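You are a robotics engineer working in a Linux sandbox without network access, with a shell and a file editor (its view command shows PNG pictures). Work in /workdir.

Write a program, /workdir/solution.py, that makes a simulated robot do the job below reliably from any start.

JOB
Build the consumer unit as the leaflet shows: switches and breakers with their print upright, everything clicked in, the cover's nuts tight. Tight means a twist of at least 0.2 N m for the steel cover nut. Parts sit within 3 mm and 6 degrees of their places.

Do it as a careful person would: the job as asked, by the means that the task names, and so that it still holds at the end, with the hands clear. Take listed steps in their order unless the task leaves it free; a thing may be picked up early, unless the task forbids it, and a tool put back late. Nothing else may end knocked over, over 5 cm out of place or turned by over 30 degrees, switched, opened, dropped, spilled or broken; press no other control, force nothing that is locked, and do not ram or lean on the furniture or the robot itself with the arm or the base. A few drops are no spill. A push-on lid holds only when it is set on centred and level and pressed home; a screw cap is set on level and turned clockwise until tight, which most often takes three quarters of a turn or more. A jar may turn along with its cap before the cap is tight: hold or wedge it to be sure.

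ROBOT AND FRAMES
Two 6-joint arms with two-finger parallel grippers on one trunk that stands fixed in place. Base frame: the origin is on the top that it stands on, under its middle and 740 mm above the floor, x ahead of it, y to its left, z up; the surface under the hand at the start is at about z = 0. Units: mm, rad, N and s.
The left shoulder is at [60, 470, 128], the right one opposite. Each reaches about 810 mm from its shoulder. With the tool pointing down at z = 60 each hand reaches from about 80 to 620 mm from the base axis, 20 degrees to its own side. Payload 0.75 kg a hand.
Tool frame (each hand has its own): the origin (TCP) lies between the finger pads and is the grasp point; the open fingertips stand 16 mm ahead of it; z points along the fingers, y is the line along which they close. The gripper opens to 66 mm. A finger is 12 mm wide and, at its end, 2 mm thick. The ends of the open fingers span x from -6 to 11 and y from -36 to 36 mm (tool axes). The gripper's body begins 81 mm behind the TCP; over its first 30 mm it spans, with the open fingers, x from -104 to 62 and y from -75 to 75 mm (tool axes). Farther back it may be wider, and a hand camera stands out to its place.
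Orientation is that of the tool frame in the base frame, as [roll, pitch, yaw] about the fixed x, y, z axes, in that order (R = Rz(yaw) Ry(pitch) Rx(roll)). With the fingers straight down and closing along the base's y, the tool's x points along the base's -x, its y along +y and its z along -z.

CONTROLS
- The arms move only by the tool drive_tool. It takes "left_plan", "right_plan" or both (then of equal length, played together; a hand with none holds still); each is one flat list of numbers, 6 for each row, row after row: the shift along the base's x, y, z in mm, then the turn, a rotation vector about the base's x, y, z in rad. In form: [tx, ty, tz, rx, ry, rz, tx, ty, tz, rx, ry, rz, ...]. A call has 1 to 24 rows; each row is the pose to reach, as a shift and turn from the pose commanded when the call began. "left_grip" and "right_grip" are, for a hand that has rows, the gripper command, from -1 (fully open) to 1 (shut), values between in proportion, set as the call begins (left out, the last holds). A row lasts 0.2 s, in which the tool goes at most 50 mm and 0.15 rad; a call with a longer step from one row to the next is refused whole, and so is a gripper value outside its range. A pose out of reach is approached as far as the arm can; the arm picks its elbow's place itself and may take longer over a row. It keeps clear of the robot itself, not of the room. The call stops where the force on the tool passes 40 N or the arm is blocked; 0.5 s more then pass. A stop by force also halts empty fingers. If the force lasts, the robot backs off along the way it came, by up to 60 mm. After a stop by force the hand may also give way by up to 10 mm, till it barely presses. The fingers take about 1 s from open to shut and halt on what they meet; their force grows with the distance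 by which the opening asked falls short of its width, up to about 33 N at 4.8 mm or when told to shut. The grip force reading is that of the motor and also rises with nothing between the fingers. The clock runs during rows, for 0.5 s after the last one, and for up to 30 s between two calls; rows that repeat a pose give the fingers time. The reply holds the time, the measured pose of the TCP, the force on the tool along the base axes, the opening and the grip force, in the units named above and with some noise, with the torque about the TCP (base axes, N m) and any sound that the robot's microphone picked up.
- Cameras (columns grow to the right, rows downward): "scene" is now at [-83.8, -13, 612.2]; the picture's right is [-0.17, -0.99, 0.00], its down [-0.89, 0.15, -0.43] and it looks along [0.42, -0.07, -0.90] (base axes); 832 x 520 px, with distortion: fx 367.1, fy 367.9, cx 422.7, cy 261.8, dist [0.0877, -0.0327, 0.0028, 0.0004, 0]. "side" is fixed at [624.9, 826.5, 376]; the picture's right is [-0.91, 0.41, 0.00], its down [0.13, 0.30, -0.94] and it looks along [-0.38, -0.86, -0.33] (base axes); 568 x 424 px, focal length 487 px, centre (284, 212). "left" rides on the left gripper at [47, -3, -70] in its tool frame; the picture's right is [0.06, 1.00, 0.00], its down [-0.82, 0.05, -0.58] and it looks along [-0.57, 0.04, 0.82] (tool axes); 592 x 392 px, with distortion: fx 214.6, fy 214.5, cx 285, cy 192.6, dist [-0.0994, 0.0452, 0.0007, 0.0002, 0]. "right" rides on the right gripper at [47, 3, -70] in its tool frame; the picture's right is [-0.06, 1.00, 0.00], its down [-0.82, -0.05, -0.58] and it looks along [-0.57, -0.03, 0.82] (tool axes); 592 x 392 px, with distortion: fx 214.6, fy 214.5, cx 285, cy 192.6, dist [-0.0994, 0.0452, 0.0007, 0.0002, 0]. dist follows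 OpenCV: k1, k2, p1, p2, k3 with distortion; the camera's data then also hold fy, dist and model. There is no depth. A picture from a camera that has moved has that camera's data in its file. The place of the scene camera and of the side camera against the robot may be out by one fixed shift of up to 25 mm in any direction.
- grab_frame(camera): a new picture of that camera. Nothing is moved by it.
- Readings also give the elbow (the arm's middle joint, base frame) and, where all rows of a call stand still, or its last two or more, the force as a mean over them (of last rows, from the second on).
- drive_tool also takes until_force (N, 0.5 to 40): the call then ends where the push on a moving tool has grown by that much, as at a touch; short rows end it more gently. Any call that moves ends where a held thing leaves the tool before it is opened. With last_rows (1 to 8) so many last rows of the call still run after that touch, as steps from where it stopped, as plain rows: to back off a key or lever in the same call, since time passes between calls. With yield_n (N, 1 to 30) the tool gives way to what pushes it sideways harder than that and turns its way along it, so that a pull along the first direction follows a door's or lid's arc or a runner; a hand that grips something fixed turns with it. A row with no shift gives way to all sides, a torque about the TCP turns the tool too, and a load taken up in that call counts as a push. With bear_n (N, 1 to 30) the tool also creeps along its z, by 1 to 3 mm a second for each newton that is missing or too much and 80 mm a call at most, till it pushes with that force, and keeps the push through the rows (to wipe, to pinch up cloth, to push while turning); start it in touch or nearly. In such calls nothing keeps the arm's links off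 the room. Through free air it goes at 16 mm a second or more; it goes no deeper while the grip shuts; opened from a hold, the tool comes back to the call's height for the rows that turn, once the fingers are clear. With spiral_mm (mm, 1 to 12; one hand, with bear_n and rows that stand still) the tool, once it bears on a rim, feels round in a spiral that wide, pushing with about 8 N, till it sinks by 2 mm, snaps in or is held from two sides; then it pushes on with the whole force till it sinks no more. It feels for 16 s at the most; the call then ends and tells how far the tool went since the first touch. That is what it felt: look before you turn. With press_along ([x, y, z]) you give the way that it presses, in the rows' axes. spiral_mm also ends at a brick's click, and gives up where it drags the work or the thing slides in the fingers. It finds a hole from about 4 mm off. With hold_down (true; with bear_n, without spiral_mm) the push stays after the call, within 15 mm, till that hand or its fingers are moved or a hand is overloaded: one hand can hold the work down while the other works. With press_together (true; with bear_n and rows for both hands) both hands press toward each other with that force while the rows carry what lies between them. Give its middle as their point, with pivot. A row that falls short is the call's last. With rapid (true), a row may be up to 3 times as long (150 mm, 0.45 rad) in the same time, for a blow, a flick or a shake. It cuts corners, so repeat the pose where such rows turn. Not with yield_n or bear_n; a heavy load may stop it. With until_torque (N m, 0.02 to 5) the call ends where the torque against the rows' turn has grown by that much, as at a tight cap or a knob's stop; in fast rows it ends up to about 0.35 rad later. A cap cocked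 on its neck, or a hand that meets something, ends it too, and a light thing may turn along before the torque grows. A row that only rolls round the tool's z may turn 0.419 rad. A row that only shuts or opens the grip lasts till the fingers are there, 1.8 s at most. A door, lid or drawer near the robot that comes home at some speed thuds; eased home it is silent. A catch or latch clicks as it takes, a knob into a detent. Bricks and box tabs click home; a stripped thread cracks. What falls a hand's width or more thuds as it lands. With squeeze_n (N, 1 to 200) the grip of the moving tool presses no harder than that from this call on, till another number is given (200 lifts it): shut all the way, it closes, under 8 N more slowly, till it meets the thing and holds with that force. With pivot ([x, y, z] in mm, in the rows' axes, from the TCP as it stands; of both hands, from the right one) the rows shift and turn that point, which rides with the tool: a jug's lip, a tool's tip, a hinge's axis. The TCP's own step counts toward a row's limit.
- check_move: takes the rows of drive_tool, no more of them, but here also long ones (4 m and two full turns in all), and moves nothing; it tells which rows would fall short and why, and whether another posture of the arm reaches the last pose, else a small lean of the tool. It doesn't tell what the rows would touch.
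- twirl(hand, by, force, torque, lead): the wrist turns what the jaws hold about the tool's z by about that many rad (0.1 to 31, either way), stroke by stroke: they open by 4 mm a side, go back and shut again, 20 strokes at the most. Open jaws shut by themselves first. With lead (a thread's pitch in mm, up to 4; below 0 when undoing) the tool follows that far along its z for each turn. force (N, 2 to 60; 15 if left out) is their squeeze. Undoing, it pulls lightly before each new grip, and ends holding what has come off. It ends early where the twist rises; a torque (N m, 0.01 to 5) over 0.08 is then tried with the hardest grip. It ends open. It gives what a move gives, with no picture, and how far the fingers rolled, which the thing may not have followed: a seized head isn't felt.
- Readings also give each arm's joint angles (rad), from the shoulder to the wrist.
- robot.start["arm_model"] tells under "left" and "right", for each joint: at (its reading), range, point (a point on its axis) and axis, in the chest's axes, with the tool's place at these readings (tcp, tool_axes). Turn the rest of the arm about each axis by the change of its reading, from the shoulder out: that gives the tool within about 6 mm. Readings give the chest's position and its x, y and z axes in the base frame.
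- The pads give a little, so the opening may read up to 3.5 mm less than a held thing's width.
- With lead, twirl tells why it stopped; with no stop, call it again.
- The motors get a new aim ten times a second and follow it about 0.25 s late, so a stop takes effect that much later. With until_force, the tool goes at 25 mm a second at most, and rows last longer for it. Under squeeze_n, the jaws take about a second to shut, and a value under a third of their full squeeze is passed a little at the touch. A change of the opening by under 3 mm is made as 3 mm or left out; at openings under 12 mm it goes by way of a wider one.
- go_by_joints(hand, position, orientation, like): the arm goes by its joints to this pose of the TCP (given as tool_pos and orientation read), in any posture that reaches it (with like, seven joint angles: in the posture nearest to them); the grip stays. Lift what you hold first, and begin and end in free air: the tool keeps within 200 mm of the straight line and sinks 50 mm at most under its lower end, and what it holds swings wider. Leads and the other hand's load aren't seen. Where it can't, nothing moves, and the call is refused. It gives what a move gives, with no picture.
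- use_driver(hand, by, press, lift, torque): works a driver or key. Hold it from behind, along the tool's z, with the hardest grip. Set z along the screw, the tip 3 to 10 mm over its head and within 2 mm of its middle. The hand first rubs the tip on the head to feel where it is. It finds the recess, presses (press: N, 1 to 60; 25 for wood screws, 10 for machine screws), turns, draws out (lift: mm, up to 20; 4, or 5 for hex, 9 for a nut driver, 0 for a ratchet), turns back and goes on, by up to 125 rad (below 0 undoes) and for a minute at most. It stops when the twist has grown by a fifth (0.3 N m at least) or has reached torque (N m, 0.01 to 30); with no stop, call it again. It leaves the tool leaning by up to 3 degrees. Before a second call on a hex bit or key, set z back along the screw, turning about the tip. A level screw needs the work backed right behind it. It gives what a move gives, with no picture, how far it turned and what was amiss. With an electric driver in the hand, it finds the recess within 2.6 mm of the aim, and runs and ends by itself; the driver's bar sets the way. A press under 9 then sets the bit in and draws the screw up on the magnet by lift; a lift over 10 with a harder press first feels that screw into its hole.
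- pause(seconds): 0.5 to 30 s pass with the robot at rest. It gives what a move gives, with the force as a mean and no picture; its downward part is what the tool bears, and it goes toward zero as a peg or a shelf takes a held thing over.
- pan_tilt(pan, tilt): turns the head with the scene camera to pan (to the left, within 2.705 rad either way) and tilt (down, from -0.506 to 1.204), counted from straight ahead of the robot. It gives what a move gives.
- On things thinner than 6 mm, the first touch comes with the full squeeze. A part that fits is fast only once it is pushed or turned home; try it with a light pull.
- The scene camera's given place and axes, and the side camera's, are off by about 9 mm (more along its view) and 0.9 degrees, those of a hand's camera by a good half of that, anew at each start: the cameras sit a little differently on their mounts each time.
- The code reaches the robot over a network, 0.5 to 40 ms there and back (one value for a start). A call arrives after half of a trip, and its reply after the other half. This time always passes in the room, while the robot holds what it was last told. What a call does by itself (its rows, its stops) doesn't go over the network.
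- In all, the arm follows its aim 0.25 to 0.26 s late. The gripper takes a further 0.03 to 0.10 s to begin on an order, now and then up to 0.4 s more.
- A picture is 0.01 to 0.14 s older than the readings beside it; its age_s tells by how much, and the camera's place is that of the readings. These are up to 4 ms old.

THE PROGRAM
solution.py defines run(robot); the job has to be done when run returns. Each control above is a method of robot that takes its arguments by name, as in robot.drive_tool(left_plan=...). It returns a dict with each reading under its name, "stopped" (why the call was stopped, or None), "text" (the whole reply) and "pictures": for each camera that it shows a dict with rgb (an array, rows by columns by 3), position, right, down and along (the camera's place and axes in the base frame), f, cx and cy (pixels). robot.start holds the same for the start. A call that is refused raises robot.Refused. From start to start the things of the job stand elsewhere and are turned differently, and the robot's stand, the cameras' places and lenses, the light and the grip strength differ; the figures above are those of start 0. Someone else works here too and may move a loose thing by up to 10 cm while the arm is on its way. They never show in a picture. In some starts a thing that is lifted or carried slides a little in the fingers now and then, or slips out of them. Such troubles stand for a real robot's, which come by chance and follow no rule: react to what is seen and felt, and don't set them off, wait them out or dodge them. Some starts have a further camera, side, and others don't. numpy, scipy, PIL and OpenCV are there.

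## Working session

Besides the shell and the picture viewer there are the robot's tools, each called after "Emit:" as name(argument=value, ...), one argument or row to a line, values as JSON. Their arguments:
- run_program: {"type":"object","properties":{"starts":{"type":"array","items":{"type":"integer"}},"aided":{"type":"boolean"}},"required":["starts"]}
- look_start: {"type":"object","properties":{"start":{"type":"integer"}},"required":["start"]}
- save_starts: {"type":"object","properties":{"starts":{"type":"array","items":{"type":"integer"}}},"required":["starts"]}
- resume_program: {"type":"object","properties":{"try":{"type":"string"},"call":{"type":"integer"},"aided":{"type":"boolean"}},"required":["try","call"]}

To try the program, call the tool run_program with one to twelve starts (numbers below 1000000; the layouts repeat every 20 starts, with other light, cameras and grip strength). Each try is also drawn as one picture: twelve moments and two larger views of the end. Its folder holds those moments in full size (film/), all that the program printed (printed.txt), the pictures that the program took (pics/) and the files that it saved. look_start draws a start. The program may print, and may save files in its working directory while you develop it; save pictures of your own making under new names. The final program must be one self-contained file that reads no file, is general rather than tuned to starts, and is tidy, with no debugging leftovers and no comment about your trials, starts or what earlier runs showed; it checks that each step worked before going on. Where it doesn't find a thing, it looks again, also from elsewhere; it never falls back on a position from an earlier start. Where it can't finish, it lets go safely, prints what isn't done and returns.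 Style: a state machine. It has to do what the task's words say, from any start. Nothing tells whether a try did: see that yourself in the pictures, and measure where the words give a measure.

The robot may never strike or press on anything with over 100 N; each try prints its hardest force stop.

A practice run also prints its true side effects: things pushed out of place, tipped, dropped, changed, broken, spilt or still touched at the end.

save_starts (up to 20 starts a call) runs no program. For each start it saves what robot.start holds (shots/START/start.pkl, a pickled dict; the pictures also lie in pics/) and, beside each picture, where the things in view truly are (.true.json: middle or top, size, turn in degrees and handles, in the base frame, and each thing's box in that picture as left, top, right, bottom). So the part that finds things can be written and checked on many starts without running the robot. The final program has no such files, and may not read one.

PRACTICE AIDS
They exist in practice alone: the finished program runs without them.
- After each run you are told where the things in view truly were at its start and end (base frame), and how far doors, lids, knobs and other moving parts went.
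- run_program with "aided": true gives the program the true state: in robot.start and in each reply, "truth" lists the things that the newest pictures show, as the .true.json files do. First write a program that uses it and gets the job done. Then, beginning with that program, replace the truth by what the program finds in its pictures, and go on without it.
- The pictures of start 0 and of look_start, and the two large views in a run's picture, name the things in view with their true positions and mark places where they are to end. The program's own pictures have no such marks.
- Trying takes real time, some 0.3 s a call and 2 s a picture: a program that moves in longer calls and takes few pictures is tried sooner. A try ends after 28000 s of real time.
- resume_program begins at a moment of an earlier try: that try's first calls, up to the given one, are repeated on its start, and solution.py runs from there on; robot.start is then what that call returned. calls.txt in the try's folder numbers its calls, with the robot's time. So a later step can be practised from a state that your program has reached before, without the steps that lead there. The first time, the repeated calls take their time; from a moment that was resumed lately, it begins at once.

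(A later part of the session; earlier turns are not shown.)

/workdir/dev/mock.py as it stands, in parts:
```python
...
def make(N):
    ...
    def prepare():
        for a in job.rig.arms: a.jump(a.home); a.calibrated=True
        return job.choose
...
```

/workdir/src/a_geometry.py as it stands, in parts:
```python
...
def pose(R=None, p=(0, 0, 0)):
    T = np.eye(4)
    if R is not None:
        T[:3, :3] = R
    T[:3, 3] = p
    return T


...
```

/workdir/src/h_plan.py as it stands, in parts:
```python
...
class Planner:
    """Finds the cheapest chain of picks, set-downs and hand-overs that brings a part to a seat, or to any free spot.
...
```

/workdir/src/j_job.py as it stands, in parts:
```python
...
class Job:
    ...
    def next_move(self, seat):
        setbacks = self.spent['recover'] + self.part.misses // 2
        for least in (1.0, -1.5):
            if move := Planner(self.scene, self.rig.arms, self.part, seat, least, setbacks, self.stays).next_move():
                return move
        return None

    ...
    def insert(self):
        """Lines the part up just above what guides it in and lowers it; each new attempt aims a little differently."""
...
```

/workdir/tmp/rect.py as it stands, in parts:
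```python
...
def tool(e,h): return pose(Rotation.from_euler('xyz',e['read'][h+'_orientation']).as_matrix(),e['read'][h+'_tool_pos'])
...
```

```bash
cd /workdir; cat src/i_arm.py; cat src/e_belief.py
```

```text
# ---------------------------------------------------------------- driving the arms

STIFFNESS = np.array([43, 265, 227, 78, 37, 10.4])
RUB, RUB_PER_LOAD = np.array([4.5, 3.5, 2.5, 5, 3.7, 6.7]) / 1000, np.array([0, 1.5, 2.2, 0, 0, 0]) / 1000
AIM_NOISE = 0.0025
WOBBLE = spread(1.2, 0.35)
SUBSETS = np.array(list(itertools.product((0, 1), repeat=6)))


class Setback(Exception):
    """Something did not go as it should."""


class Lag:
    """How far an arm's joints trail their aims, by their load and by friction; learnt as they move."""

    def __init__(self):
        self.gains = np.tile([0.0, 1.0, 1.0], (6, 1))
        self.doubt = np.tile(np.diag([0.002, 0.2, 0.3]) ** 2, (6, 1, 1))

    @staticmethod
    def terms(loads, way):
        return np.column_stack([np.ones(6), -0.75 * loads / STIFFNESS, (RUB + RUB_PER_LOAD * np.abs(loads)) * way])

    def at(self, loads, way):
        return (self.terms(loads, way) * self.gains).sum(1)

    def learn(self, loads, way, lag):
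        terms, surprise = self.terms(loads, way), np.clip(lag - self.at(loads, way), -0.01, 0.01)
        for j in np.flatnonzero(np.abs(way) > 0.9):
            self.doubt[j] += np.diag([0.0003, 0.005, 0.02]) ** 2
            across = self.doubt[j] @ terms[j]
            gain = across / (terms[j] @ across + AIM_NOISE ** 2)
            self.gains[j] += gain * surprise[j]
            self.doubt[j] -= np.outer(gain, across)


class Arm:
    """An arm with its gripper and camera. Its joint angles q are those that give the tool's true pose.

    It is adrift after a stop, which leaves it unclear what it was last told.
    """

    def __init__(self, rig, side):
        belief, start = rig.scene.belief, rig.robot.start
        self.rig, self.side, self.lag = rig, side, Lag()
        self.held = self.grip = self.commanded = None
        self.calibrated = self.shut = self.adrift = False
        self.linkage = Linkage(belief, side)
        self.wobble = Frame(belief, np.eye(4), WOBBLE, self.linkage)
        self.tool = Frame(belief, np.eye(4), spread(1.2, 0.35), self.wobble)
        self.read(start)
        mount = inverse(self.reading) @ camera_pose(start['pictures'][side])
        into = lever(np.zeros(3), mount[:3, :3])
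        self.camera = Camera(belief, side, mount, into @ spread((5, 5, 9), 0.5) @ into.T, self.tool)
        self.home = joints_for(side, pose(pointing(0), SHOULDERS[side] * (5, 1, 1.8)))

    @property
    def q(self):
        return joints_for(self.side, self.tool.pose)

    @property
    def emptied(self):
        """Whether the fingers have shut farther than the grip on the part allows."""
        return self.opening < self.grip.width - 5

    def read(self, reply):
        self.opening, self.force = reply[f'{self.side}_gripper_width'], np.array(reply[f'{self.side}_force'])
        self.reading = pose(Rotation.from_euler('xyz', reply[f'{self.side}_orientation']).as_matrix(),
                            reply[f'{self.side}_tool_pos'])
        self.twist = -self.reading[:3, 2] @ reply[f'{self.side}_ft_torque']
        q = joints_for(self.side, self.reading)
        moved = norm(q - self.linkage.q)
        self.linkage.read(q)
        if moved > 0.005:
            kept = math.exp(-moved / 2)
            self.wobble.local = blend(np.eye(4), self.wobble.local, kept)
            self.wobble.belief.fade(self.wobble, kept, WOBBLE * (1 - kept ** 2) + spread(0.15, 0.05))

    def beads(self):
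        hand = hand_beads(round(self.opening))
        return np.vstack([hand, carried(self.held.kind, self.held.local)]) if self.held else hand

    def shapes(self):
        posture = self.linkage.posture
        return [(HAND_SHAPE, self.tool.pose), (fingers(self.opening), self.tool.pose),
                (FOREARM_SHAPE, pose(posture.forearm, posture.elbow)),
                (UPPER_ARM_SHAPE, pose(posture.upper_arm, posture.shoulder))]

    def actual_grip(self):
        """The grip as the part truly sits in the fingers; it won't do for seating if the part has slid far."""
        tool = inverse(self.held.local)
        slid = norm(apply(tool, TIP) - apply(self.grip.tool, TIP)) > 9 or tool[2, 2] > -0.62
        return Grip(tool, self.grip.width, np.inf if slid else self.grip.seating)

    def send(self, poses, turn=0.145, **options):
        """Commands the tool's readings through poses, a row each, and tells why it stopped short if it did."""
        rows, last = [], self.commanded
        for T in poses:
            step = difference(T, last)
            count = math.ceil(max(norm(step[:3]) / 49, norm(step[3:]) / turn, 0.5))
            rows, last = rows + [nudged(last, step * (i + 1) / count) for i in range(count)], T
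        while rows:
            plan = [difference(T, self.commanded) for T in rows[:24]]
            plan = list(itertools.takewhile(lambda row: norm(row[3:]) < 2.85, plan))
            reply = self.rig.call('drive_tool', **{f'{self.side}_plan': np.ravel(plan).tolist()}, **options)
            if reply['stopped']:
                self.commanded, self.adrift = Posture(self.side, self.resting_aim()).tool, True
                return reply['stopped']
            self.commanded, rows = rows[len(plan) - 1], rows[len(plan):]
        return None

    def resting_aim(self, way=0.0):
        """The aim that keeps the joints where they stand."""
        return self.linkage.q + self.lag.at(self.linkage.loads, way)

    def moor(self):
        """Settles what the arm was last told, if a stop has left that unclear."""
        if self.adrift:
            with contextlib.suppress(Setback):
                self.jump(joints_for(self.side, self.commanded))

    def drive(self, readings, ways, free=True):
        """Drives the joints through readings, aiming past them by their lag."""
        self.moor()
        aims = [q + self.lag.at(Posture(self.side, q).loads(), way) for q, way in zip(readings, ways)]
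        if stopped := self.send(Posture(self.side, aims + aims[-1:]).tool):
            raise Setback(f'the {self.side} arm stopped: {stopped}')
        if free and not self.adrift:
            if norm(difference(Posture(self.side, readings[-1]).tool, self.reading)[:3]) > 14:
                raise Setback(f'the {self.side} arm is held up')
            self.lag.learn(self.linkage.loads, ways[-1], aims[-1] - self.linkage.q)

    def readings_for(self, tools):
        q = joints_for(self.side, tools @ inverse(self.wobble.local @ self.tool.local))
        return q - [self.linkage.offsets(Posture(self.side, row).loads()) for row in q]

    def jump(self, q):
        """Goes straight to joint readings, which also settles what the arm was last told."""
        T, sign = Posture(self.side, q).tool, -np.sign(SHOULDERS[self.side][1])
        self.rig.call('go_by_joints', hand=self.side, position=T[:3, 3].tolist(),
                      orientation=Rotation.from_matrix(T[:3, :3]).as_euler('xyz').tolist(),
                      like=np.insert(q * (sign, 1, 1, sign, 1, sign), 2, 0).tolist())
        self.commanded, self.adrift = T, False

    def follow(self, path, pace, free=True):
        """Follows joint angles at a pace in mm a row, given for each of them, easing in and out."""
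        lengths = norm(np.diff(path, axis=0) * levers(self.side, path), axis=1)
        steps = np.array([difference(B, A) for A, B in itertools.pairwise(Posture(self.side, path).tool)])
        time = np.append(0, np.cumsum(1e-6 + np.max([lengths / np.broadcast_to(pace, len(path))[1:],
                                                     norm(steps[:, :3], axis=1) / 43, norm(steps[:, 3:], axis=1) / 0.13], 0)))
        shares = np.cumsum([0.5] + [1] * max(0, math.ceil(time[-1] - 1.12)) + [0.5, 0.12])
        rows = np.column_stack([np.interp(shares / shares[-1] * time[-1], time, q) for q in path.T])
        readings = self.readings_for(Posture(self.side, rows).tool)
        steps = np.diff([self.linkage.q, *readings], axis=0)
        steps[-1] += steps[-2]
        self.drive(readings, np.clip(steps / 0.002, -1, 1), free)

    def glide(self, goals, pace=12, free=True):
        """Moves the tool along straight lines to one pose after another."""
        line = [self.tool.pose]
        for goal in goals:
            line += [blend(line[-1], goal, share) for share in np.linspace(0, 1, 9)[1:]]
        path = joints_for(self.side, np.array(line))
        if leeway(path).min() < min(-0.15, leeway(path[0]) - 0.05):
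            raise Setback(f'the {self.side} arm can not go there')
        self.follow(path, pace, free)

    def align(self, frame, goal, tolerance, tries=6):
        """Nudges a frame that rides on the tool to a pose, by the fewest joints that will do."""
        weights = lever(np.zeros(3), goal[:3, :3].T) / tolerance[:, None]
        for _ in range(tries):
            error = weights @ difference(goal, frame.pose)
            if np.abs(error).max() < 1:
                break
            slopes = weights @ self.linkage.posture.jacobian(frame.pose[:3, 3]) * SUBSETS[1:, None]
            steps = np.linalg.solve(slopes.transpose(0, 2, 1) @ slopes + 100 * np.eye(6), (error @ slopes)[..., None])
            left = ((error - (slopes @ steps)[..., 0]) ** 2).sum(1) + (slopes ** 2).sum((1, 2)) * AIM_NOISE ** 2 / 2
            if left.min() > 0.75 * error @ error:
                break
            step = steps[left.argmin(), :, 0]
            self.drive([self.linkage.q + step], [np.sign(step)])
        return np.abs(weights @ difference(goal, frame.pose)).max()

    def lower(self, frame, goal):
        """Lowers a frame that rides on the tool to a pose till it rests on something, and tells how far short it is."""
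        above = difference(frame.pose, goal)[2]
        for height in np.linspace(above, 0, math.ceil(above / 7) + 1)[1:]:
            for _ in range(2):
                self.glide([shifted(goal, height * UP) @ inverse(frame.local)], 4, False)
                if (above := difference(frame.pose, goal)[2]) < height + 4:
                    break
            else:
                break
        return above

    def bear(self, force):
        """Aims the joints, from where they stand, so that they push what the fingers hold down with a force."""
        self.moor()
        point = self.held.middle if self.held else apply(self.tool.pose, TIP * Z)
        torques = -force * self.linkage.posture.jacobian(point)[2] / 1000
        aims = self.resting_aim(0.5 * np.tanh(torques / 0.3)) + torques / STIFFNESS
        return self.send([blend(self.commanded, Posture(self.side, aims).tool, share) for share in (0.5, 1, 1)])

    def roll(self, to, pace=0.4, **options):
        """Turns the wrist alone to an angle, and tells why it stopped short if it did."""
        start = joints_for(self.side, self.commanded)[5]
        angles = np.linspace(0, to - start, math.ceil(abs(to - start) / pace) + 1)[1:]
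        return self.send([self.commanded @ pose(rot_z(angle)) for angle in angles], 0.41, **options)

    def wring(self, twist):
        """Turns the wrist on in small steps till its torque reads that much, and tells whether it came to that."""
        for _ in range(10):
            step = min((twist - self.twist) / STIFFNESS[5], 0.05) + 0.015
            self.roll(min(joints_for(self.side, self.commanded)[5] + step, 3.05))
            if self.twist > twist or self.emptied:
                break
        return self.twist > twist and not self.emptied

    def jaws(self, opening):
        self.shut = opening == 0
        self.send([self.commanded], **{f'{self.side}_grip': 1 - 2 * min(opening, OPEN) / OPEN})


class Rig:
    """The robot's controls, with what they tell kept up to date.

    latches counts those that were heard to click in, less those that popped out again with the hands at popped_at.
    """

    def __init__(self, robot, scene):
        self.robot, self.scene = robot, scene
        self.heard_click, self.latches, self.popped_at = False, 0, None
        self.arms = [Arm(self, side) for side in SHOULDERS]
        self.head = Camera(scene.belief, 'scene', np.eye(4), spread(16, 1))

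    def call(self, control, **arguments):
        try:
            reply = getattr(self.robot, control)(**arguments)
        except self.robot.Refused as refusal:
            raise Setback(f'{control} was refused: {refusal}')
        if control != 'grab_frame':
            for arm in self.arms:
                arm.read(reply)
        for sound in re.findall('snap|click|pop', ' '.join(re.findall('(?m)^heard:.*', reply['text']))):
            self.heard_click = sound != 'pop'
            self.latches += 1 if self.heard_click else -1
            if not self.heard_click:
                self.popped_at = np.array([arm.tool.pose[:2, 3] for arm in self.arms])
        return reply

    def other(self, arm):
        return self.arms[arm is self.arms[0]]

    def room(self, arm, without=None):
        """What an arm has to keep clear of."""
        other = self.other(arm)
        return Room.of(self.scene, without or arm.held).with_arm(Posture(other.side, other.q), other.opening)

    def travel(self, arm, goal):
        """Takes an arm to joint angles by a way that keeps clear, after the other arm has made room."""
        other = self.other(arm)
        if not other.held and goal is not arm.home and norm(other.q - other.home) > 0.2:
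            self.travel(other, other.home)
        room, beads = self.room(arm), arm.beads()
        corners = route(room, arm.side, arm.q, goal, beads)
        if corners is None:
            raise Setback(f'the {arm.side} arm finds no clear way')
        path = sampled(arm.side, corners, 14)
        arm.follow(path, np.clip(2 * room.clearance(*beads_at(arm.side, path, beads)) - 5, 12, 55))

    def park(self):
        for arm in self.arms:
            if norm(arm.q - arm.home) > 0.2:
                self.travel(arm, arm.home)

    def withdraw(self, arm):
        """Takes a hand away from whatever it is near: upward with its part, or backward without it if that sticks."""
        arm.moor()
        if arm.held and self.hemmed_in(arm):
            with contextlib.suppress(Setback):
                arm.glide([shifted(arm.tool.pose, 50 * UP)], 8, False)
            if arm.adrift:
                arm.held.put(arm.held.pose, spread(5, 5))
                arm.held = None
        if not arm.held:
            if arm.shut and arm.opening > 3:
                arm.jaws(arm.opening + 10)
            for way in [-arm.tool.pose[:3, 2], UP] * self.hemmed_in(arm):
                with contextlib.suppress(Setback):
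                    return arm.glide([shifted(arm.tool.pose, 50 * way)], 8, False)

    def hemmed_in(self, arm):
        return bool(self.room(arm).clearance(*beads_at(arm.side, arm.q[None], arm.beads()))[0] < 15)

    def aim_at(self, point, distance, arms, blindness=lambda eye: 0):
        """Points the handiest of these arms at a point, from a distance, and returns it."""
        tools = np.array([pose(R, point - R @ (-0.2 * distance, 0, distance)) for R in (
            pointing(facing, lean) for facing in np.arange(12) * pi / 6 for lean in (0, 0.3, 0.6, 0.9))])
        options = []
        for arm in arms:
            q = joints_for(arm.side, tools)
            costs = strain(arm.side, tools, MAT_TOP) + 0.15 * norm(q - arm.q, axis=1)
            options += [(cost + blindness((tool @ arm.camera.local)[:3, 3]), arm, goal)
                        for cost, tool, goal in zip(costs, tools, q) if np.isfinite(cost)]
        for _, arm, goal in sorted(options, key=lambda option: option[0]):
            if Room.of(self.scene, None).clearance(*beads_at(arm.side, goal[None], hand_beads(OPEN)))[0] > 22:
                self.travel(arm, goal)
                if arm.opening < OPEN - 3:
                    arm.jaws(OPEN)
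                return arm
        if distance > 300:
            raise Setback('no hand can look there')
        return self.aim_at(point, distance + 40, arms, blindness)

    def shoot(self, camera):
        return self.call('grab_frame', camera=camera.name)['pictures'][camera.name]

    def overview(self, aim=None):
        """A view from the head, after turning it to a pan and tilt if these are given."""
        if aim:
            self.call('pan_tilt', pan=aim[0], tilt=aim[1])
        shot, robot = self.shoot(self.head), [shape for arm in self.arms for shape in arm.shapes()]
        if aim:
            self.head.put(camera_pose(shot), spread(16, 1))
            view = View(self.scene, self.head, shot, robot)
            self.head.balance(view.picture.colours(view.over_table()))
        return View(self.scene, self.head, shot, robot)

    def look(self, arm):
        """A view from a hand; until it is calibrated, its fingers and its colour cast are found in it first."""
        shot, robot = self.shoot(arm.camera), self.other(arm).shapes()
        view = View(self.scene, arm.camera, shot, robot)
        if not arm.calibrated:
            fit = find_fingers(view.picture, arm.opening, inverse(arm.camera.local))
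            if fit.match > 0.6:
                view.take(arm.tool, fit)
            arm.camera.balance(view.picture.colours(view.over_table()))
            view = View(self.scene, arm.camera, shot, robot)
        into = inverse(arm.camera.local)
        view.picture.blank_out(view.picture.covered([apply(into, c) for c, _ in finger_solids(arm.opening)], 3))
        return view


# ---------------------------------------------------------------- what is believed about the poses

class Belief:
    """A Kalman filter over the errors of everything that is only estimated."""

    def __init__(self):
        self.covariance, self.owners = np.zeros((0, 0)), []

    def enrol(self, owner, size):
        owner.belief, owner.slots = self, slice(len(self.covariance), len(self.covariance) + size)
        self.covariance = np.pad(self.covariance, (0, size))
        self.owners.append(owner)

    def fade(self, owner, kept, added):
        """Keeps a share of an owner's error and adds a new one with the given covariance."""
        self.covariance[owner.slots] *= kept
        self.covariance[:, owner.slots] *= kept
        self.covariance[owner.slots, owner.slots] += added

    def update(self, slopes, information, pull):
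        across = self.covariance @ slopes.T
        gain = across @ np.linalg.inv(np.eye(len(slopes)) + information @ slopes @ across)
        self.covariance -= gain @ information @ across.T
        self.covariance = (self.covariance + self.covariance.T) / 2
        step = gain @ pull
        for owner in self.owners:
            owner.correct(step[owner.slots])


def lever(arm, R=np.eye(3)):
    """Carries a shift and turn, given in the axes R, over to a point at the end of an arm."""
    return np.block([[R, -skew(arm) @ R], [np.zeros((3, 3)), R]])


class Frame:
    """Something with an estimated pose against its parent, or against the robot's base."""

    def __init__(self, belief, local, doubt, parent=None):
        belief.enrol(self, 6)
        self.put(local, doubt, parent)

    def put(self, local, doubt, parent=None):
        self.local, self.parent = local, parent
        self.belief.fade(self, 0, doubt)

    def loosen(self, doubt):
        self.belief.fade(self, 1, doubt)

    def correct(self, step):
        self.local = nudged(self.local, step)

    @property
    def pose(self):
        return self.parent.pose @ self.local if self.parent else self.local

    def slopes(self, point):
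        """How a point that rides on this frame shifts and turns with each of the belief's errors."""
        slopes = self.parent.slopes(point) if self.parent else np.zeros((6, len(self.belief.covariance)))
        slopes[:, self.slots] += lever(point - self.pose[:3, 3], self.parent.pose[:3, :3] if self.parent else np.eye(3))
        return slopes


class Linkage:
    """An arm whose joints truly stand off their readings, by a fixed amount and with their load."""

    def __init__(self, belief, side):
        belief.enrol(self, 12)
        belief.fade(self, 0, np.diag(np.array([12, 8, 12, 45, 30, 40, 0, 1, 2, 15, 15, 0]) / 1000) ** 2)
        self.side, self.errors = side, np.zeros(12)
        self.read(LOWEST)

    def read(self, q):
        self.q, self.loads = q, Posture(self.side, q).loads()
        self.correct(0)

    def correct(self, step):
        self.errors += step
        self.posture = Posture(self.side, self.q + self.offsets(self.loads))
        self.pose = self.posture.tool

    def offsets(self, loads):
        return self.errors[:6] + self.errors[6:] * loads

    def slopes(self, point):
        slopes, jacobian = np.zeros((6, len(self.belief.covariance))), self.posture.jacobian(point)
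        slopes[:, self.slots] = np.hstack([jacobian, jacobian * self.loads])
        return slopes


class Thing(Frame):
    """Something that lies loose, is held by a hand's tool or sits in the base.

    vantages are where it was inspected from; misses counts the looks and grasps in a row that didn't find it.
    """

    def __init__(self, belief, kind, local, doubt):
        super().__init__(belief, local, doubt)
        self.kind, self.vantages, self.misses = kind, [], 0

    @property
    def middle(self):
        return apply(self.pose, self.kind.shape.middle)

    def untold(self, eye):
        """How far a camera at that place is from having a view that tells which way round the thing is."""
        facing = unit(eye - self.middle) @ self.pose[:3, 2]
        return max(0.0, 0.55 - (abs(facing) if self.kind is NUT else facing)) * len(self.kind.flips)
```

```bash
cd /workdir; cat src/f_view.py; grep -n "def nut_solids" -A8 src/c2_parts.py; cat dev/hooks.py
```

```text
# ---------------------------------------------------------------- looking

TABLE = np.array([(85, -540), (670, 540)])
NUDGE = spread((5, 5, 0), (0, 0, 3))


def on_table(points):
    """Whether points lie over the table, and off the feet of the arms and of the camera's post."""
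    flat = points[..., :2]
    feet = np.min([norm(flat - foot[:2], axis=-1) for foot in (*SHOULDERS.values(), np.zeros(2))], 0)
    return ((flat > TABLE[0]) & (flat < TABLE[1])).all(-1) & (feet > 125)


class Camera(Frame):
    def __init__(self, belief, name, local, doubt, parent=None):
        super().__init__(belief, local, doubt, parent)
        self.name, self.gains = name, np.ones(3)

    def balance(self, colours):
        """Sets the gains so that the bright, nearly grey ones among these colours come out grey."""
        for width in (0.22, 0.1):
            red, blue, bright = tints(colours)
            grey = colours[(np.hypot(red, blue) < width) & (bright > 110) & (bright < 235)]
            if len(grey) > 20:
                change = np.median(grey[:, 1:2] / grey, axis=0)
                self.gains, colours = self.gains * change, colours * change


class Scene:
    """The things that are known, the ground under them, and the steps that are left."""

    def __init__(self):
        self.belief, self.steps = Belief(), list(STEPS)
        self.bench, self.base, self.parts, self.built = None, None, [], []

    @property
    def things(self):
        return [self.base] * bool(self.base) + self.parts

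    def missing(self, kind):
        """How many more parts of a kind the steps call for than are known and not in doubt."""
        return sum(step[0] is kind for step in self.steps) - sum(part.kind is kind and part.misses < 2 for part in self.parts)

    def build_in(self, part):
        """Ticks a step off, and makes its part one with the base."""
        part.put(self.steps.pop(0)[1], spread(1, 1), self.base)
        self.parts.remove(part)
        self.built.append(part)
        self.base.kind = unit_of(self.built)

    def reopen(self, part):
        """Makes a built-in part one of its own again, and its step the next."""
        self.steps.insert(0, (part.kind, part.local))
        self.built.remove(part)
        self.parts.append(part)
        self.base.kind = unit_of(self.built)

    def ground(self, points, margin=0):
        points = np.asarray(points, float)[..., :2]
        if not self.bench:
            return np.zeros(points.shape[:-1])
        local = (points - self.bench.pose[:2, 3]) @ self.bench.pose[:2, :2]
        return MAT_TOP * ((local > BENCH.shape.low[:2] - margin) & (local < BENCH.shape.high[:2] + margin)).all(-1)

    def over_base(self, kind, T):
        """Whether a part at a pose reaches in over the base's rim."""
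        if not kind.entry:
            return False
        local = apply(inverse(self.base.pose) @ T, kind.beads)
        return (np.abs(local[:, :2]) < BASE.shape.high[:2] - 6).all(1).any()

    def laid(self, kind, R, middle, shift, turn):
        """Where a thing comes to rest over a point, and the doubt about that, which is more on the mat's edge."""
        T = kind.resting(R, middle, 0)
        hull = apply(T, kind.shape.hull)
        feet = hull[hull[:, 2] < MAT_TOP - 1]
        under = self.ground(feet + 4 * unit(feet - feet.mean(0)))
        if np.ptp(under) == 0:
            tilt = min(0.4, 17 / kind.shape.radius)
            return shifted(T, UP * under[0]), spread((shift, shift, 0.35), (tilt, tilt, turn))
        tilt = min(12, 450 / np.ptp(feet[:, :2], axis=0).min())
        return shifted(T, UP * (under.mean() + self.ground(middle)) / 2), spread((shift, shift, 4), (tilt, tilt, turn))

    def blindness(self, part, eye):
        """How poor the view of a part is from a place: hidden, untelling, or the same as an earlier one."""
        points = apply(part.pose, part.kind.shape.face[:20]) - eye
        others = [(thing.kind.shape, shifted(thing.pose, -eye)) for thing in self.things if thing is not part]
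        hidden = (cast(others, unit(points))[0] < norm(points, axis=1)).mean()
        return 4 * hidden + 8 * part.untold(eye) + 2 * sum(norm(eye - vantage) < 70 for vantage in part.vantages)

    def settle(self, part):
        """Corrects the belief by the fact that a loose part touches the ground and doesn't sink into it."""
        if not part.kind.entry or part.parent or self.over_base(part.kind, part.pose):
            return
        for _ in range(3):
            points = apply(part.pose, part.kind.beads)
            least, most = (points[:, 2] - self.ground(points, margin) for margin in (2.5, -2.5))
            gaps = least if least.min() > 0 else most
            if least.min() > 1.5 or most.min() < -1:
                self.belief.update(part.slopes(points[gaps.argmin()])[2:3], np.eye(1), -gaps.min(keepdims=True))


class Sighting:
    """A kind of part, fitted to a picture from a guess at its pose, and how well it suits the picture.

    If its kind is in doubt, its twins are tried too, and a nut has to show its hole. rank is its merit
    against the same part the other way round, for which a nut's hub, if it should show, counts most.
    """

    def __init__(self, view, kind, guess, doubt, others, in_doubt=False, tries=1):
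        eye, picture, fits = view.camera.pose, view.picture, []
        into = lever(np.zeros(3), eye[:3, :3].T)
        for seed in range(tries):
            fits.append(Fit(picture, kind.shape, inverse(eye) @ guess, into @ doubt @ into.T + spread(0.2, 0.1), others, seed))
            if fits[-1].match > 0.88 or not fits[-1].searched:
                break
        fit = max(fits, key=lambda fit: fit.match)
        if in_doubt and kind in TWINS:
            kind = max(TWINS[kind], key=lambda twin: Surface(picture, twin.shape, fit.pose, others, 66.1).evidence)
        self.kind, self.fit, self.pose = kind, fit, eye @ fit.pose
        self.surface = Surface(picture, kind.shape, fit.pose, others)
        if in_doubt and kind is NUT:
            fit.match *= min(1.0, self.ring(0, 4) / 0.8)
        spare = fit.match - (0.8 if kind is NUT else 0.7)
        self.good = spare > 0 and self.surface.match + min(spare, 0.1) > 0.6 and fit.support > 10
        self.merit = self.surface.evidence + 8 * (fit.hits - 0.6) @ (fit.outline.length * fit.outline.weight)
        self.merit *= 0.8 if kind.rare[kind.stance_of(self.pose)] else 1
        if kind.round:
            self.merit *= fit.match ** (5 if kind is NUT else 1) / mottling(picture, kind.shape, fit.pose)
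        self.rank = self.merit * (5 * self.ring(6, 8) ** 2 if kind is NUT and inverse(fit.pose)[2, 3] < 0 else 1)

    def ring(self, inner, outer):
        """The share of a round part's edges between two radii that show."""
        radii = norm(self.fit.outline.points[:, :2], axis=1)
        hits = self.fit.hits[(radii > inner) & (radii < outer)]
        return hits.sum() / (len(hits) + 0.12)


class Guesses:
    """A kind's stances over spots on the ground, scored by how much of the free picture they explain."""

    def __init__(self, view, kind, spots, pitch, free, rare):
        shape, picture = kind.shape, view.picture
        self.picture, self.kind, self.into = picture, kind, inverse(view.camera.pose)
        turned = (self.into[:3, :3] @ kind.stances).transpose(1, 0, 2)
        paint, edges = shape.face_paint[:80], np.flatnonzero(shape.sharp & ~shape.drawn)
        self.area = np.float32(shape.face_area * np.bincount(shape.face_paint)[paint] / np.bincount(paint)[paint])
        materials, layer = np.unique(paint, return_inverse=True)
        self.worth = np.array([picture.evidence(material) for material in materials])
        self.layer = np.int32(layer * len(free))
        self.face, self.normal = (np.float32(turned @ v[:80].T) for v in (shape.face - shape.middle, shape.face_normal))
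        edges = edges[np.argsort(shape.edge_lot[edges])[:110]]
        self.edge, self.run, self.left, self.right = (np.float32(turned @ v[edges].T) for v in (
            shape.edge - shape.middle, unit(shape.run), shape.left, shape.right))

        spots = np.column_stack([spots, view.scene.ground(spots)])
        around = spots + np.vstack([np.eye(3)[:2], -np.eye(3)[:2], [0, 0, 0]])[:, None] * shape.radius / 3
        around = apply(self.into, around + UP * kind.heights.mean())
        at = picture.index(*picture.pixel(*around.T))
        likely = ((self.worth[np.bincount(layer).argmax(), at] > 0.3) & free[at]).any(1)
        distance = np.median(norm(around[:, likely], axis=2)) if likely.any() else 1000
        self.edges = picture.edges(int(np.clip(0.8 * pitch * picture.f / distance, 2, 12)))
        stances = np.flatnonzero(rare | ~kind.rare)
        self.stance = np.tile(stances, likely.sum())
        self.middle = np.repeat(spots[likely], len(stances), 0) + kind.heights[self.stance, None] * UP
        self.score = np.zeros(len(self.stance))
        for count, least in ((16, 0.1), (48, 0.3)):
            self.keep(self.by_colour(np.arange(len(self.score)), free, count)[1] > least)
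        self.rescore(np.arange(len(self.score)), free)

    def keep(self, which):
        self.stance, self.middle, self.score = self.stance[which], self.middle[which], self.score[which]

    def batches(self, rows):
        """The guesses, some at a time: their stances, their middles and the directions from these to the camera."""
        for i in range(0, len(rows), 500):
            middle = np.float32(apply(self.into, self.middle[rows[i:i + 500]]))
            yield slice(i, i + 500), self.stance[rows[i:i + 500]], middle.T[..., None], -unit(middle).T[..., None]

    def by_colour(self, rows, free, count=80):
        """The evidence of the faces, and that for each square mm of them."""
        score, whole = np.zeros((2, len(rows)))
        for part, stance, middle, sight in self.batches(rows):
            area = np.maximum((self.normal[:, stance, :count] * sight).sum(0), 0) * self.area[:count]
            at = self.picture.index(*self.picture.pixel(*(middle + self.face[:, stance, :count])))
            score[part] = (area * free.take(at) * self.worth.take(self.layer[:count] + at)).sum(1)
            whole[part] = area.sum(1)
        return score, score / (whole + 1)

    def by_edges(self, rows, free):
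        """The share of the edges that show."""
        share = np.zeros(len(rows))
        for part, stance, middle, sight in self.batches(rows):
            left, right = ((normal[:, stance] * sight).sum(0) > 0 for normal in (self.left, self.right))
            points, run = middle + self.edge[:, stance], self.run[:, stance]
            u, v = run[:2] - points[:2] * (run[2] / np.maximum(points[2], 1))
            at, length = self.picture.index(*self.picture.pixel(*points)), np.sqrt(u * u + v * v + 1e-6)
            weight = ((left != right) + np.float32(0.3) * (left & right)) * length
            hits = (self.edges[0].take(at) * (v * v - u * u) - self.edges[1].take(at) * 2 * u * v) / length ** 2
            share[part] = (np.where(free.take(at), np.maximum(hits, 0), 0.25) * weight).sum(1) / (weight.sum(1) + 1e-6)
        return share

    def rescore(self, rows, free):
        colour, density = self.by_colour(rows, free)
        self.score[rows] = 0
        rows, colour = rows[density > 0.3], colour[density > 0.3]
        self.score[rows] = colour * np.maximum(self.by_edges(rows, free) - 0.15, 0) ** 1.5
        self.keep(self.score > 0)

    def take(self, place, reach):
        """Takes the guesses near a place out, and yields the best of those that differ."""
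        near = norm(self.middle[:, :2] - place[:2], axis=1) < reach
        rows, chosen = np.flatnonzero(near), []
        for row in rows[np.argsort(-self.score[rows])][:150]:
            R, middle = self.kind.stances[self.stance[row]], self.middle[row]
            if all(norm(middle - at) > 0.7 * reach or self.kind.turn_between(R, other) > 0.45 for other, at in chosen):
                chosen.append((R, middle))
                yield self.score[row] * 0.93 ** len(chosen), self.kind, R, middle
        self.keep(~near)


class View:
    """One picture, and what it tells about the scene. robot lists the shapes of the arms with their poses."""

    def __init__(self, scene, camera, shot, robot):
        self.scene, self.camera, self.shot = scene, camera, shot
        self.picture = Picture(shot, camera.gains)
        self.robot = [(shape, inverse(camera.pose) @ T) for shape, T in robot]

    def placed(self, without=None):
        into = inverse(self.camera.pose)
        return self.robot + [(thing.kind.shape, into @ thing.pose) for thing in self.scene.things if thing is not without]

    def slopes(self, frame, point):
        return (frame.slopes(point) if frame else 0) - self.camera.slopes(point)

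    def doubt(self, frame, point):
        slopes = self.slopes(frame, point)
        return slopes @ self.scene.belief.covariance @ slopes.T

    def sight(self, thing, slack=np.zeros((6, 6)), in_doubt=False):
        into = lever(np.zeros(3), thing.parent.pose[:3, :3]) if thing.parent else np.eye(6)
        doubt = self.doubt(thing, thing.pose[:3, 3]) + into @ slack @ into.T
        return Sighting(self, thing.kind, thing.pose, doubt, self.placed(thing), in_doubt, 3)

    def take(self, thing, fit):
        """Lets a fit of a thing correct the belief."""
        eye, distance = self.camera.pose, norm(fit.pose[:3, 3])
        floor = spread(0.1 + 0.0006 * distance, 0.1 + 5 / fit.shape.radius)
        floor[:3, :3] += np.outer(fit.pose[:3, 3], fit.pose[:3, 3]) * (0.002 + 0.1 / fit.shape.radius) ** 2
        softer = np.linalg.inv(np.eye(6) + fit.information @ floor)
        pull = fit.pull + fit.information @ difference(fit.pose, inverse(eye) @ thing.pose)
        slopes = lever(np.zeros(3), eye[:3, :3].T) @ self.slopes(thing, thing.pose[:3, 3])
        self.scene.belief.update(slopes, softer @ fit.information, softer @ pull)

    def track(self, thing, slack=None):
        """Corrects the belief by a thing where it is expected, or shifted within a slack; tells whether it showed."""
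        sighting = self.sight(thing)
        if slack is not None and not (sighting.good and sighting.fit.match > 0.85):
            wider = self.sight(thing, slack)
            if wider.good and (not sighting.good or wider.fit.match > sighting.fit.match + 0.04):
                sighting = wider
                thing.loosen(slack)
        if sighting.good:
            self.take(thing, sighting.fit)
            self.scene.settle(thing)
        return sighting.good

    def best_way_round(self, sighting, thing):
        """A sighting of a thing, or a better one with the thing turned end for end."""
        rivals = [Sighting(self, sighting.kind, sighting.pose @ flip, spread(2.5, 3), self.placed(thing), True, 2)
                  for flip in sighting.kind.flips]
        return max([sighting, *rivals], key=lambda rival: (rival.good, rival.rank))

    def on_ground(self, pixels):
        """Where the rays through pixels meet the table; far off for those that don't."""
        rays, eye = self.picture.rays(pixels) @ self.camera.pose[:3, :3].T, self.camera.pose[:3, 3]
        return eye[:2] + rays[..., :2] * eye[2] / np.maximum(-rays[..., 2:], 1e-3)

    def over_table(self):
        """Every third pixel of those that show the table or what lies on it."""
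        pixels = np.mgrid[:self.picture.width:3, :self.picture.height:3].reshape(2, -1).T
        return pixels[on_table(self.on_ground(pixels)) & self.picture.usable(pixels)]

    def find_bench(self):
        picture, pixels = self.picture, self.over_table()
        blue = picture.suits([MATERIAL['mat']])[MATERIAL['mat']].reshape(picture.valid.shape) > 0.5
        pixels = pixels[cv2.erode(blue.astype(np.uint8), np.ones((5, 5))).take(picture.index(*pixels.T)) > 0]
        if len(pixels) < 200:
            return None
        middle, size, angle = cv2.minAreaRect(np.float32(self.on_ground(pixels)))
        R = rot_z((radians(angle) + pi / 2 * (size[0] < size[1])) % pi - pi)
        guess = pose(R, np.array([*middle, MAT_TOP]) - R[:, 1] * BENCH.shape.middle[1])
        sighting = Sighting(self, BENCH, guess, spread((15, 15, 1), (0.1, 0.1, 2)) + self.doubt(None, guess[:3, 3]), [])
        return sighting if sighting.fit.match > 0.55 else None

    def free(self, without):
        """The pixels that neither the robot nor a known thing covers."""
        placed = self.placed(without) + [(BENCH.shape, inverse(self.camera.pose) @ self.scene.bench.pose)]
        solids = [apply(T, corners) for shape, T in placed for corners, material in shape.solids
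                  if material not in ('mat', 'wood')]
        return (self.picture.valid & ~self.picture.covered(solids, 1)).ravel()

    def find(self, kinds, centre, radius, without=None, rare=False, patience=4):
        """Yields the best sighting at each place near a point where something unexplained looks like these kinds."""
        scene, size = self.scene, kinds[0].shape.radius
        pitch, reach = max(4.0, size / 11), 8 + 0.3 * size
        spots = np.mgrid[-radius:radius:pitch, -radius:radius:pitch].reshape(2, -1).T
        spots = spots[(norm(spots, axis=1) <= radius) & on_table(spots + centre[:2])] + centre[:2]
        free = self.free(without)
        lists = [Guesses(self, kind, spots, pitch, free, rare) for kind in kinds]
        while patience and any(len(guesses.score) for guesses in lists):
            first = max(lists, key=lambda guesses: guesses.score.max(initial=0))
            place = first.middle[first.score.argmax()]
            tries = sorted((guess for guesses in lists for guess in guesses.take(place, reach)), key=lambda t: -t[0])
            sightings, others = [], self.placed(without)
            for score, kind, R, middle in tries[:8]:
                if score > 0.3 * tries[0][0]:
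                    guess, doubt = scene.laid(kind, R, middle, pitch, 8)
                    doubt += self.doubt(scene.bench, guess[:3, 3])
                    sightings.append(Sighting(self, kind, guess, doubt, others, in_doubt=True))
            best = max(sightings, key=lambda sighting: sighting.merit)
            if not best.good:
                patience -= 1
                continue
            yield best
            free = self.free(without)
            for guesses in lists:
                guesses.rescore(np.flatnonzero(norm(guesses.middle - place, axis=1) < 170), free)

    def adopt(self, sighting, thing=None):
        """Makes a sighting a new loose thing, or the new state of a known one, and returns that."""
        scene, kind = self.scene, sighting.kind
        up = sighting.pose[:3, :3] @ kind.stances[kind.stance_of(sighting.pose), 2]
        local, doubt = scene.laid(kind, rot_between(up, UP) @ sighting.pose[:3, :3],
                                  apply(sighting.pose, kind.shape.middle), 50, 20)
        askew = max(0.0, math.acos(min(up[2], 1)) - radians(3))
        doubt += spread((0, 0, askew * kind.shape.radius), math.degrees(askew))
        if scene.over_base(kind, sighting.pose):
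            local, doubt = sighting.pose, spread(10, 10)
        thing = thing or Thing(scene.belief, kind, local, doubt)
        thing.kind = kind
        thing.put(local, doubt)
        self.take(thing, sighting.fit)
        scene.settle(thing)
        return thing

    def find_again(self, thing, radius):
        """Looks afresh at what lies near a thing's place, and tells whether it is there."""
        kinds = FAMILY.get(thing.kind, [thing.kind])
        sightings = [self.sight(thing, in_doubt=True),
                     *itertools.islice(self.find(kinds, thing.middle, radius, thing, True, 2), 1)]
        best = self.best_way_round(max(sightings, key=lambda sighting: (sighting.good, sighting.merit)), thing)
        return best.good and bool(self.adopt(best, thing))

    def surface(self, thing):
        return Surface(self.picture, thing.kind.shape, inverse(self.camera.pose) @ thing.pose, self.placed(thing))

    def follow_up(self, thing):
        """Tracks a loose thing whose place is in plain view; looks round for it if it has gone, and at last forgets it."""
        if self.surface(thing).share > 0.5:
            thing.misses = 0 if self.track(thing, NUDGE) or self.find_again(thing, 130) else thing.misses + 1
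            if thing.misses > 2 and thing in self.scene.parts:
                self.scene.parts.remove(thing)

    def take_stock(self, centre, radius, rare):
        """Adopts the missing parts that show near a point."""
        for family in FAMILIES:
            found = self.find(family, centre, radius, rare=rare)
            while max(map(self.scene.missing, family)) > 0 and (sighting := next(found, None)):
                self.scene.parts.append(self.adopt(sighting))
74:def nut_solids():
75-    return [lathe(0, 0, [(7, 0), (7, 4)], 'mirror', 12), lathe(0, 0, [(12.4, 4), (13, 4.6)], 'steel', 24),
76-            lathe(0, 0, [(13, 4.6), (13, 14.4)], 'mirror', 24), lathe(0, 0, [(13, 14.4), (12.4, 15)], 'steel', 24),
77-            lathe(0, 0, [(3.1, -0.1), (3.1, 15.1)], 'black', 12)]
78-
79-
80-def cover_solids():
81-    handle = ((30, 3, 54), (27, 6, 54), (30, 3, 65), (27, 6, 65), (27, 3, 68), (27, 3, 51))
82-    solids = []
"""logging hooks, exec'd in the src namespace (ROBOT = recording robot)"""
import time as _time, pickle as _pickle
np.set_printoptions(suppress=True,precision=1,linewidth=200,floatmode='fixed')
KEY={'base':BASE,'cover':COVER,'grommet':GROMMET,'busbar':BUSBAR,'earth':EARTH_BAR,'neutral':NEUTRAL_BAR,'main':MAIN_SWITCH,'trip':TRIP_SWITCH,'yellow b':YELLOW,'blue b':BLUE,'green b':GREEN,'blanking':BLANK}
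def kind_of(t): return next((k for a,k in KEY.items() if a in t['name']),None)
def fs(d): return '[%.1f %.1f %.1f|%.1f %.1f %.1f]'%(*d[:3],*np.degrees(d[3:]))
def true_of(thing):
    c=[t for t in ROBOT.truth or [] if kind_of(t) and kind_of(t).name==thing.kind.name]
    return min(c,key=lambda t:norm(thing.middle-t['centre'])) if c else None
def vs_truth(thing):
    t=true_of(thing)
    return '' if t is None else 'err%s tilt %.0f/%.0f'%(thing.middle-t['centre'],np.degrees(np.arccos(np.clip(thing.pose[2,2],-1,1))),t['tilt'])
def wrap(cls,name):
    old=getattr(cls,name)
    def deco(f):
        @functools.wraps(old)
        def new(*a,**k): return f(old,*a,**k)
        setattr(cls,name,new)
    return deco
for _n in [n for n in vars(Job) if n in 'prepare calibrate survey choose search inspect plan pick set_down hand_over seat insert lift press regrip tighten release check tick_off recover give_up finish make_room'.split()]:
    @wrap(Job,_n)
    def _(old,self):
        if 'ON_STATE' in globals(): ON_STATE(self,old.__name__)
        c=_time.process_time(); print('== %s  #%d t%.0f'%(old.__name__,ROBOT.n,ROBOT.t),self.part.kind.name if self.part and old.__name__ not in('tick_off','choose','survey','search','calibrate') else '')
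        try: return old(self)
        finally:
            if old.__name__=='plan' and self.move:
                m=self.move; print('   ->',m.action,m.arm.side,'grip z',m.grip.tool[:3,2],'w',m.grip.width,'tilt %.0f'%np.degrees(np.arccos(-m.station.tool[2,2])),'at',m.station.tool[:3,3],'tight %.1f'%m.station.empty.tightest,'q',np.degrees(joints_for(m.arm.side,m.station.tool)).round())
            if _time.process_time()-c>3: print('   cpu %.1f'%(_time.process_time()-c))
@wrap(View,'sight')
def _(old,self,thing,*a,**k):
    s=old(self,thing,*a,**k); keep(self,s); return s
SIGHTS=[]; KEEP=1
def keep(view,s):
    s.n=ROBOT.n; SIGHTS.append(s); del SIGHTS[:-KEEP]
    if KEEP>1:
        import copy; s.picture=copy.copy(view.picture); s.picture.maps={}
@wrap(View,'track')
def _(old,self,thing,*a,**k):
    before=inverse(self.camera.pose)@thing.pose; ok=old(self,thing,*a,**k); s=SIGHTS[-1]; d=difference(inverse(self.camera.pose)@thing.pose,before); R=before[:3,:3].T
    print('   %s #%d %s m%.2f c%.2f n%.0f'%('track' if ok else 'LOST ',ROBOT.n,thing.kind.name[:8],s.fit.match,s.surface.match,s.fit.support),fs(np.r_[R@d[:3],R@d[3:]]),vs_truth(thing)); return ok
@wrap(View,'adopt')
def _(old,self,s,*a,**k):
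    th=old(self,s,*a,**k); keep(self,s)
    print('   adopt #%d %s m%.2f c%.2f n%.0f'%(ROBOT.n,s.kind.name,s.fit.match,s.surface.match,s.fit.support),th.middle,vs_truth(th)); return th
@wrap(Arm,'align')
def _(old,self,frame,goal,*a,**k):
    n=ROBOT.n; R=lever(np.zeros(3),goal[:3,:3].T); d=R@difference(frame.pose,goal); r=old(self,frame,goal,*a,**k)
    print('   align',fs(d),'->',fs(R@difference(frame.pose,goal)),'%d nudges'%(ROBOT.n-n)); return r
@wrap(Arm,'bear')
def _(old,self,*a,**k):
    p=self.tool.pose[:3,3].copy(); r=old(self,*a,**k); print('   bear %.0f'%a[-1],'read',self.force,'|%.0f|'%norm(self.force),'moved',self.tool.pose[:3,3]-p,r or ''); return r
@wrap(Arm,'jaws')
def _(old,self,w,*a,**k):
    r=old(self,w,*a,**k)
    if w==0: print('   shut',self.opening)
    return r
@wrap(Rig,'call')
def _(old,self,control,**k):
    r=old(self,control,**k); h=[l for l in r['text'].splitlines() if l.startswith('heard')]
    if r.get('stopped') or h: print('   !! #%d'%ROBOT.n,control,r.get('stopped') or '',h)
    return r
def dump_scene(scene,name='scene.pkl'):
    _pickle.dump([(t.kind.name,t.pose) for t in [scene.bench]+scene.things],open(name,'wb'))
_ff=find_fingers
def find_fingers(picture,opening,guess):
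    f=_ff(picture,opening,guess); print('   fingers m%.2f'%f.match,fs(difference(f.pose,guess))); return f
@wrap(Arm,'lower')
def _(old,self,frame,goal,*a,**k):
    r=old(self,frame,goal,*a,**k); R=lever(np.zeros(3),goal[:3,:3].T); print('   lower',fs(R@difference(frame.pose,goal)),'read',self.force); return r
def in_base(thing):
    t=true_of(thing); b=[t for t in ROBOT.truth or [] if kind_of(t) is BASE]
    if not t or not b: return ''
    W=pose(rot_z(radians(b[0]['yaw'])),(*b[0]['centre'][:2],9)); return 'TRUE in base %s tilt %s yaw %s base %s %s'%(apply(inverse(W),t['centre'])-thing.kind.shape.middle,t['tilt'],t['yaw'],b[0]['centre'],b[0]['yaw'])

@wrap(Arm,'roll')
def _(old,self,to,*a,**k):
    r=old(self,to,*a,**k)
    if to>-2: print('   roll %.2f -> %.2f twist %.2f'%(to,self.linkage.q[5],self.twist),'pos',self.tool.pose[:3,3],'f',self.force,'w',self.opening)
    return r
@wrap(Job,'is_in')
def _(old,self,part):
    r=old(self,part)
    if part.parent and norm(self.off_seat(part)[:3])<40: print('   is_in',r,fs(self.off_seat(part)),in_base(part))
    return r
@wrap(Scene,'build_in')
def _(old,self,part):
    print('   BUILT',part.kind.name,fs(difference(part.local,min(self.steps[0][1]@part.kind.same,key=lambda T:norm(T-part.local)))),in_base(part)); return old(self,part)
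@wrap(View,'best_way_round')
def _(old,self,s,thing):
    r=old(self,s,thing)
    if r is not s: print('   flipped %s m%.2f %.0f -> %s m%.2f %.0f'%(s.kind.name,s.fit.match,s.merit,r.kind.name,r.fit.match,r.merit))
    return r
@wrap(View,'find_again')
def _(old,self,thing,radius):
    r=old(self,thing,radius)
    if not r: print('   NOT FOUND again #%d'%ROBOT.n,thing.kind.name,radius,thing.middle,vs_truth(thing))
    return r
@wrap(Arm,'drive')
def _(old,self,readings,ways,free=True):
    try: return old(self,readings,ways,free)
    finally:
        d=difference(Posture(self.side,readings[-1]).tool,self.reading)[:3]
        if free and norm(d)>7: print('   short',d)
@wrap(Arm,'moor')
def _(old,self):
    if self.adrift:
        p=self.reading; old(self); print('   moor',fs(difference(self.reading,p)),self.force,'ADRIFT' if self.adrift else '')
@wrap(Arm,'wring')
def _(old,self,t):
    r=old(self,t); print('   wring',r); return r
```

```bash
cd /workdir; export OMP_NUM_THREADS=1 OPENBLAS_NUM_THREADS=1; cat > tmp/f1.py <<'E'
import sys,os; sys.path.insert(0,'/workdir/dev'); os.environ['FLIP']='1'
import mock,numpy as np
ns,G,job,R=mock.make(0)
job.prepare()
sc=job.scene
print([ (np.round(np.degrees(np.arccos(-g.tool[2,2]))),g.seating) for g in G.NUT.grips])
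print(len(G.NUT.stable),np.round(G.NUT.stable[:,2,2],2))
nuts=[p for p in sc.parts if p.kind is G.NUT]
for n in nuts:
    print(n.pose.round(2), n.middle)
    P=G.Planner(sc,job.rig.arms,n,G.STEPS[-2][1],1.0,0,False)
    print(P.next_move(),len(P.checked))
    for (a,b),st in list(P.checked.items())[:25]:
        arm,g=P.holds[a]; s=st[a]; at=b-len(P.holds)
        print(arm.side,np.round(np.degrees(np.arccos(-g.tool[2,2]))),P.place[at],P.poses[at][2,2].round(2),s.cost,s.empty.tightest,s.laden.tightest)
E
timeout 300 python3 tmp/f1.py
```

```text
[(np.float64(0.0), 0.0), (np.float64(0.0), 0.0), (np.float64(15.0), inf), (np.float64(15.0), inf), (np.float64(30.0), inf), (np.float64(30.0), inf), (np.float64(45.0), inf), (np.float64(45.0), inf), (np.float64(60.0), inf), (np.float64(60.0), inf), (np.float64(75.0), inf), (np.float64(75.0), inf), (np.float64(90.0), inf), (np.float64(90.0), inf), (np.float64(105.0), inf), (np.float64(105.0), inf), (np.float64(120.0), inf), (np.float64(120.0), inf), (np.float64(135.0), inf), (np.float64(135.0), inf), (np.float64(150.0), inf), (np.float64(150.0), inf), (np.float64(165.0), inf), (np.float64(165.0), inf), (np.float64(180.0), inf), (np.float64(180.0), inf)]
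31 [1.0 0.0 0.0 0.0 0.0 0.0 0.0 0.0 0.0 0.0 0.0 0.0 0.0 0.0 0.0 0.0 0.0 0.0 0.0 0.0 0.0 0.0 0.0 0.0 0.0 0.0 0.0 0.0 0.0 0.0 0.0]
[[  1.0  -0.0  -0.0 244.2]
 [ -0.0  -1.0   0.0  90.5]
 [ -0.0   0.0  -1.0  24.1]
 [  0.0   0.0   0.0   1.0]] [244.2  90.5  16.6]
None 0
[[   1.0   -0.0   -0.0  305.4]
 [  -0.0   -1.0    0.0 -229.2]
 [  -0.0   -0.0   -1.0   24.2]
 [   0.0    0.0    0.0    1.0]] [ 305.4 -229.2   16.7]
None 0
```

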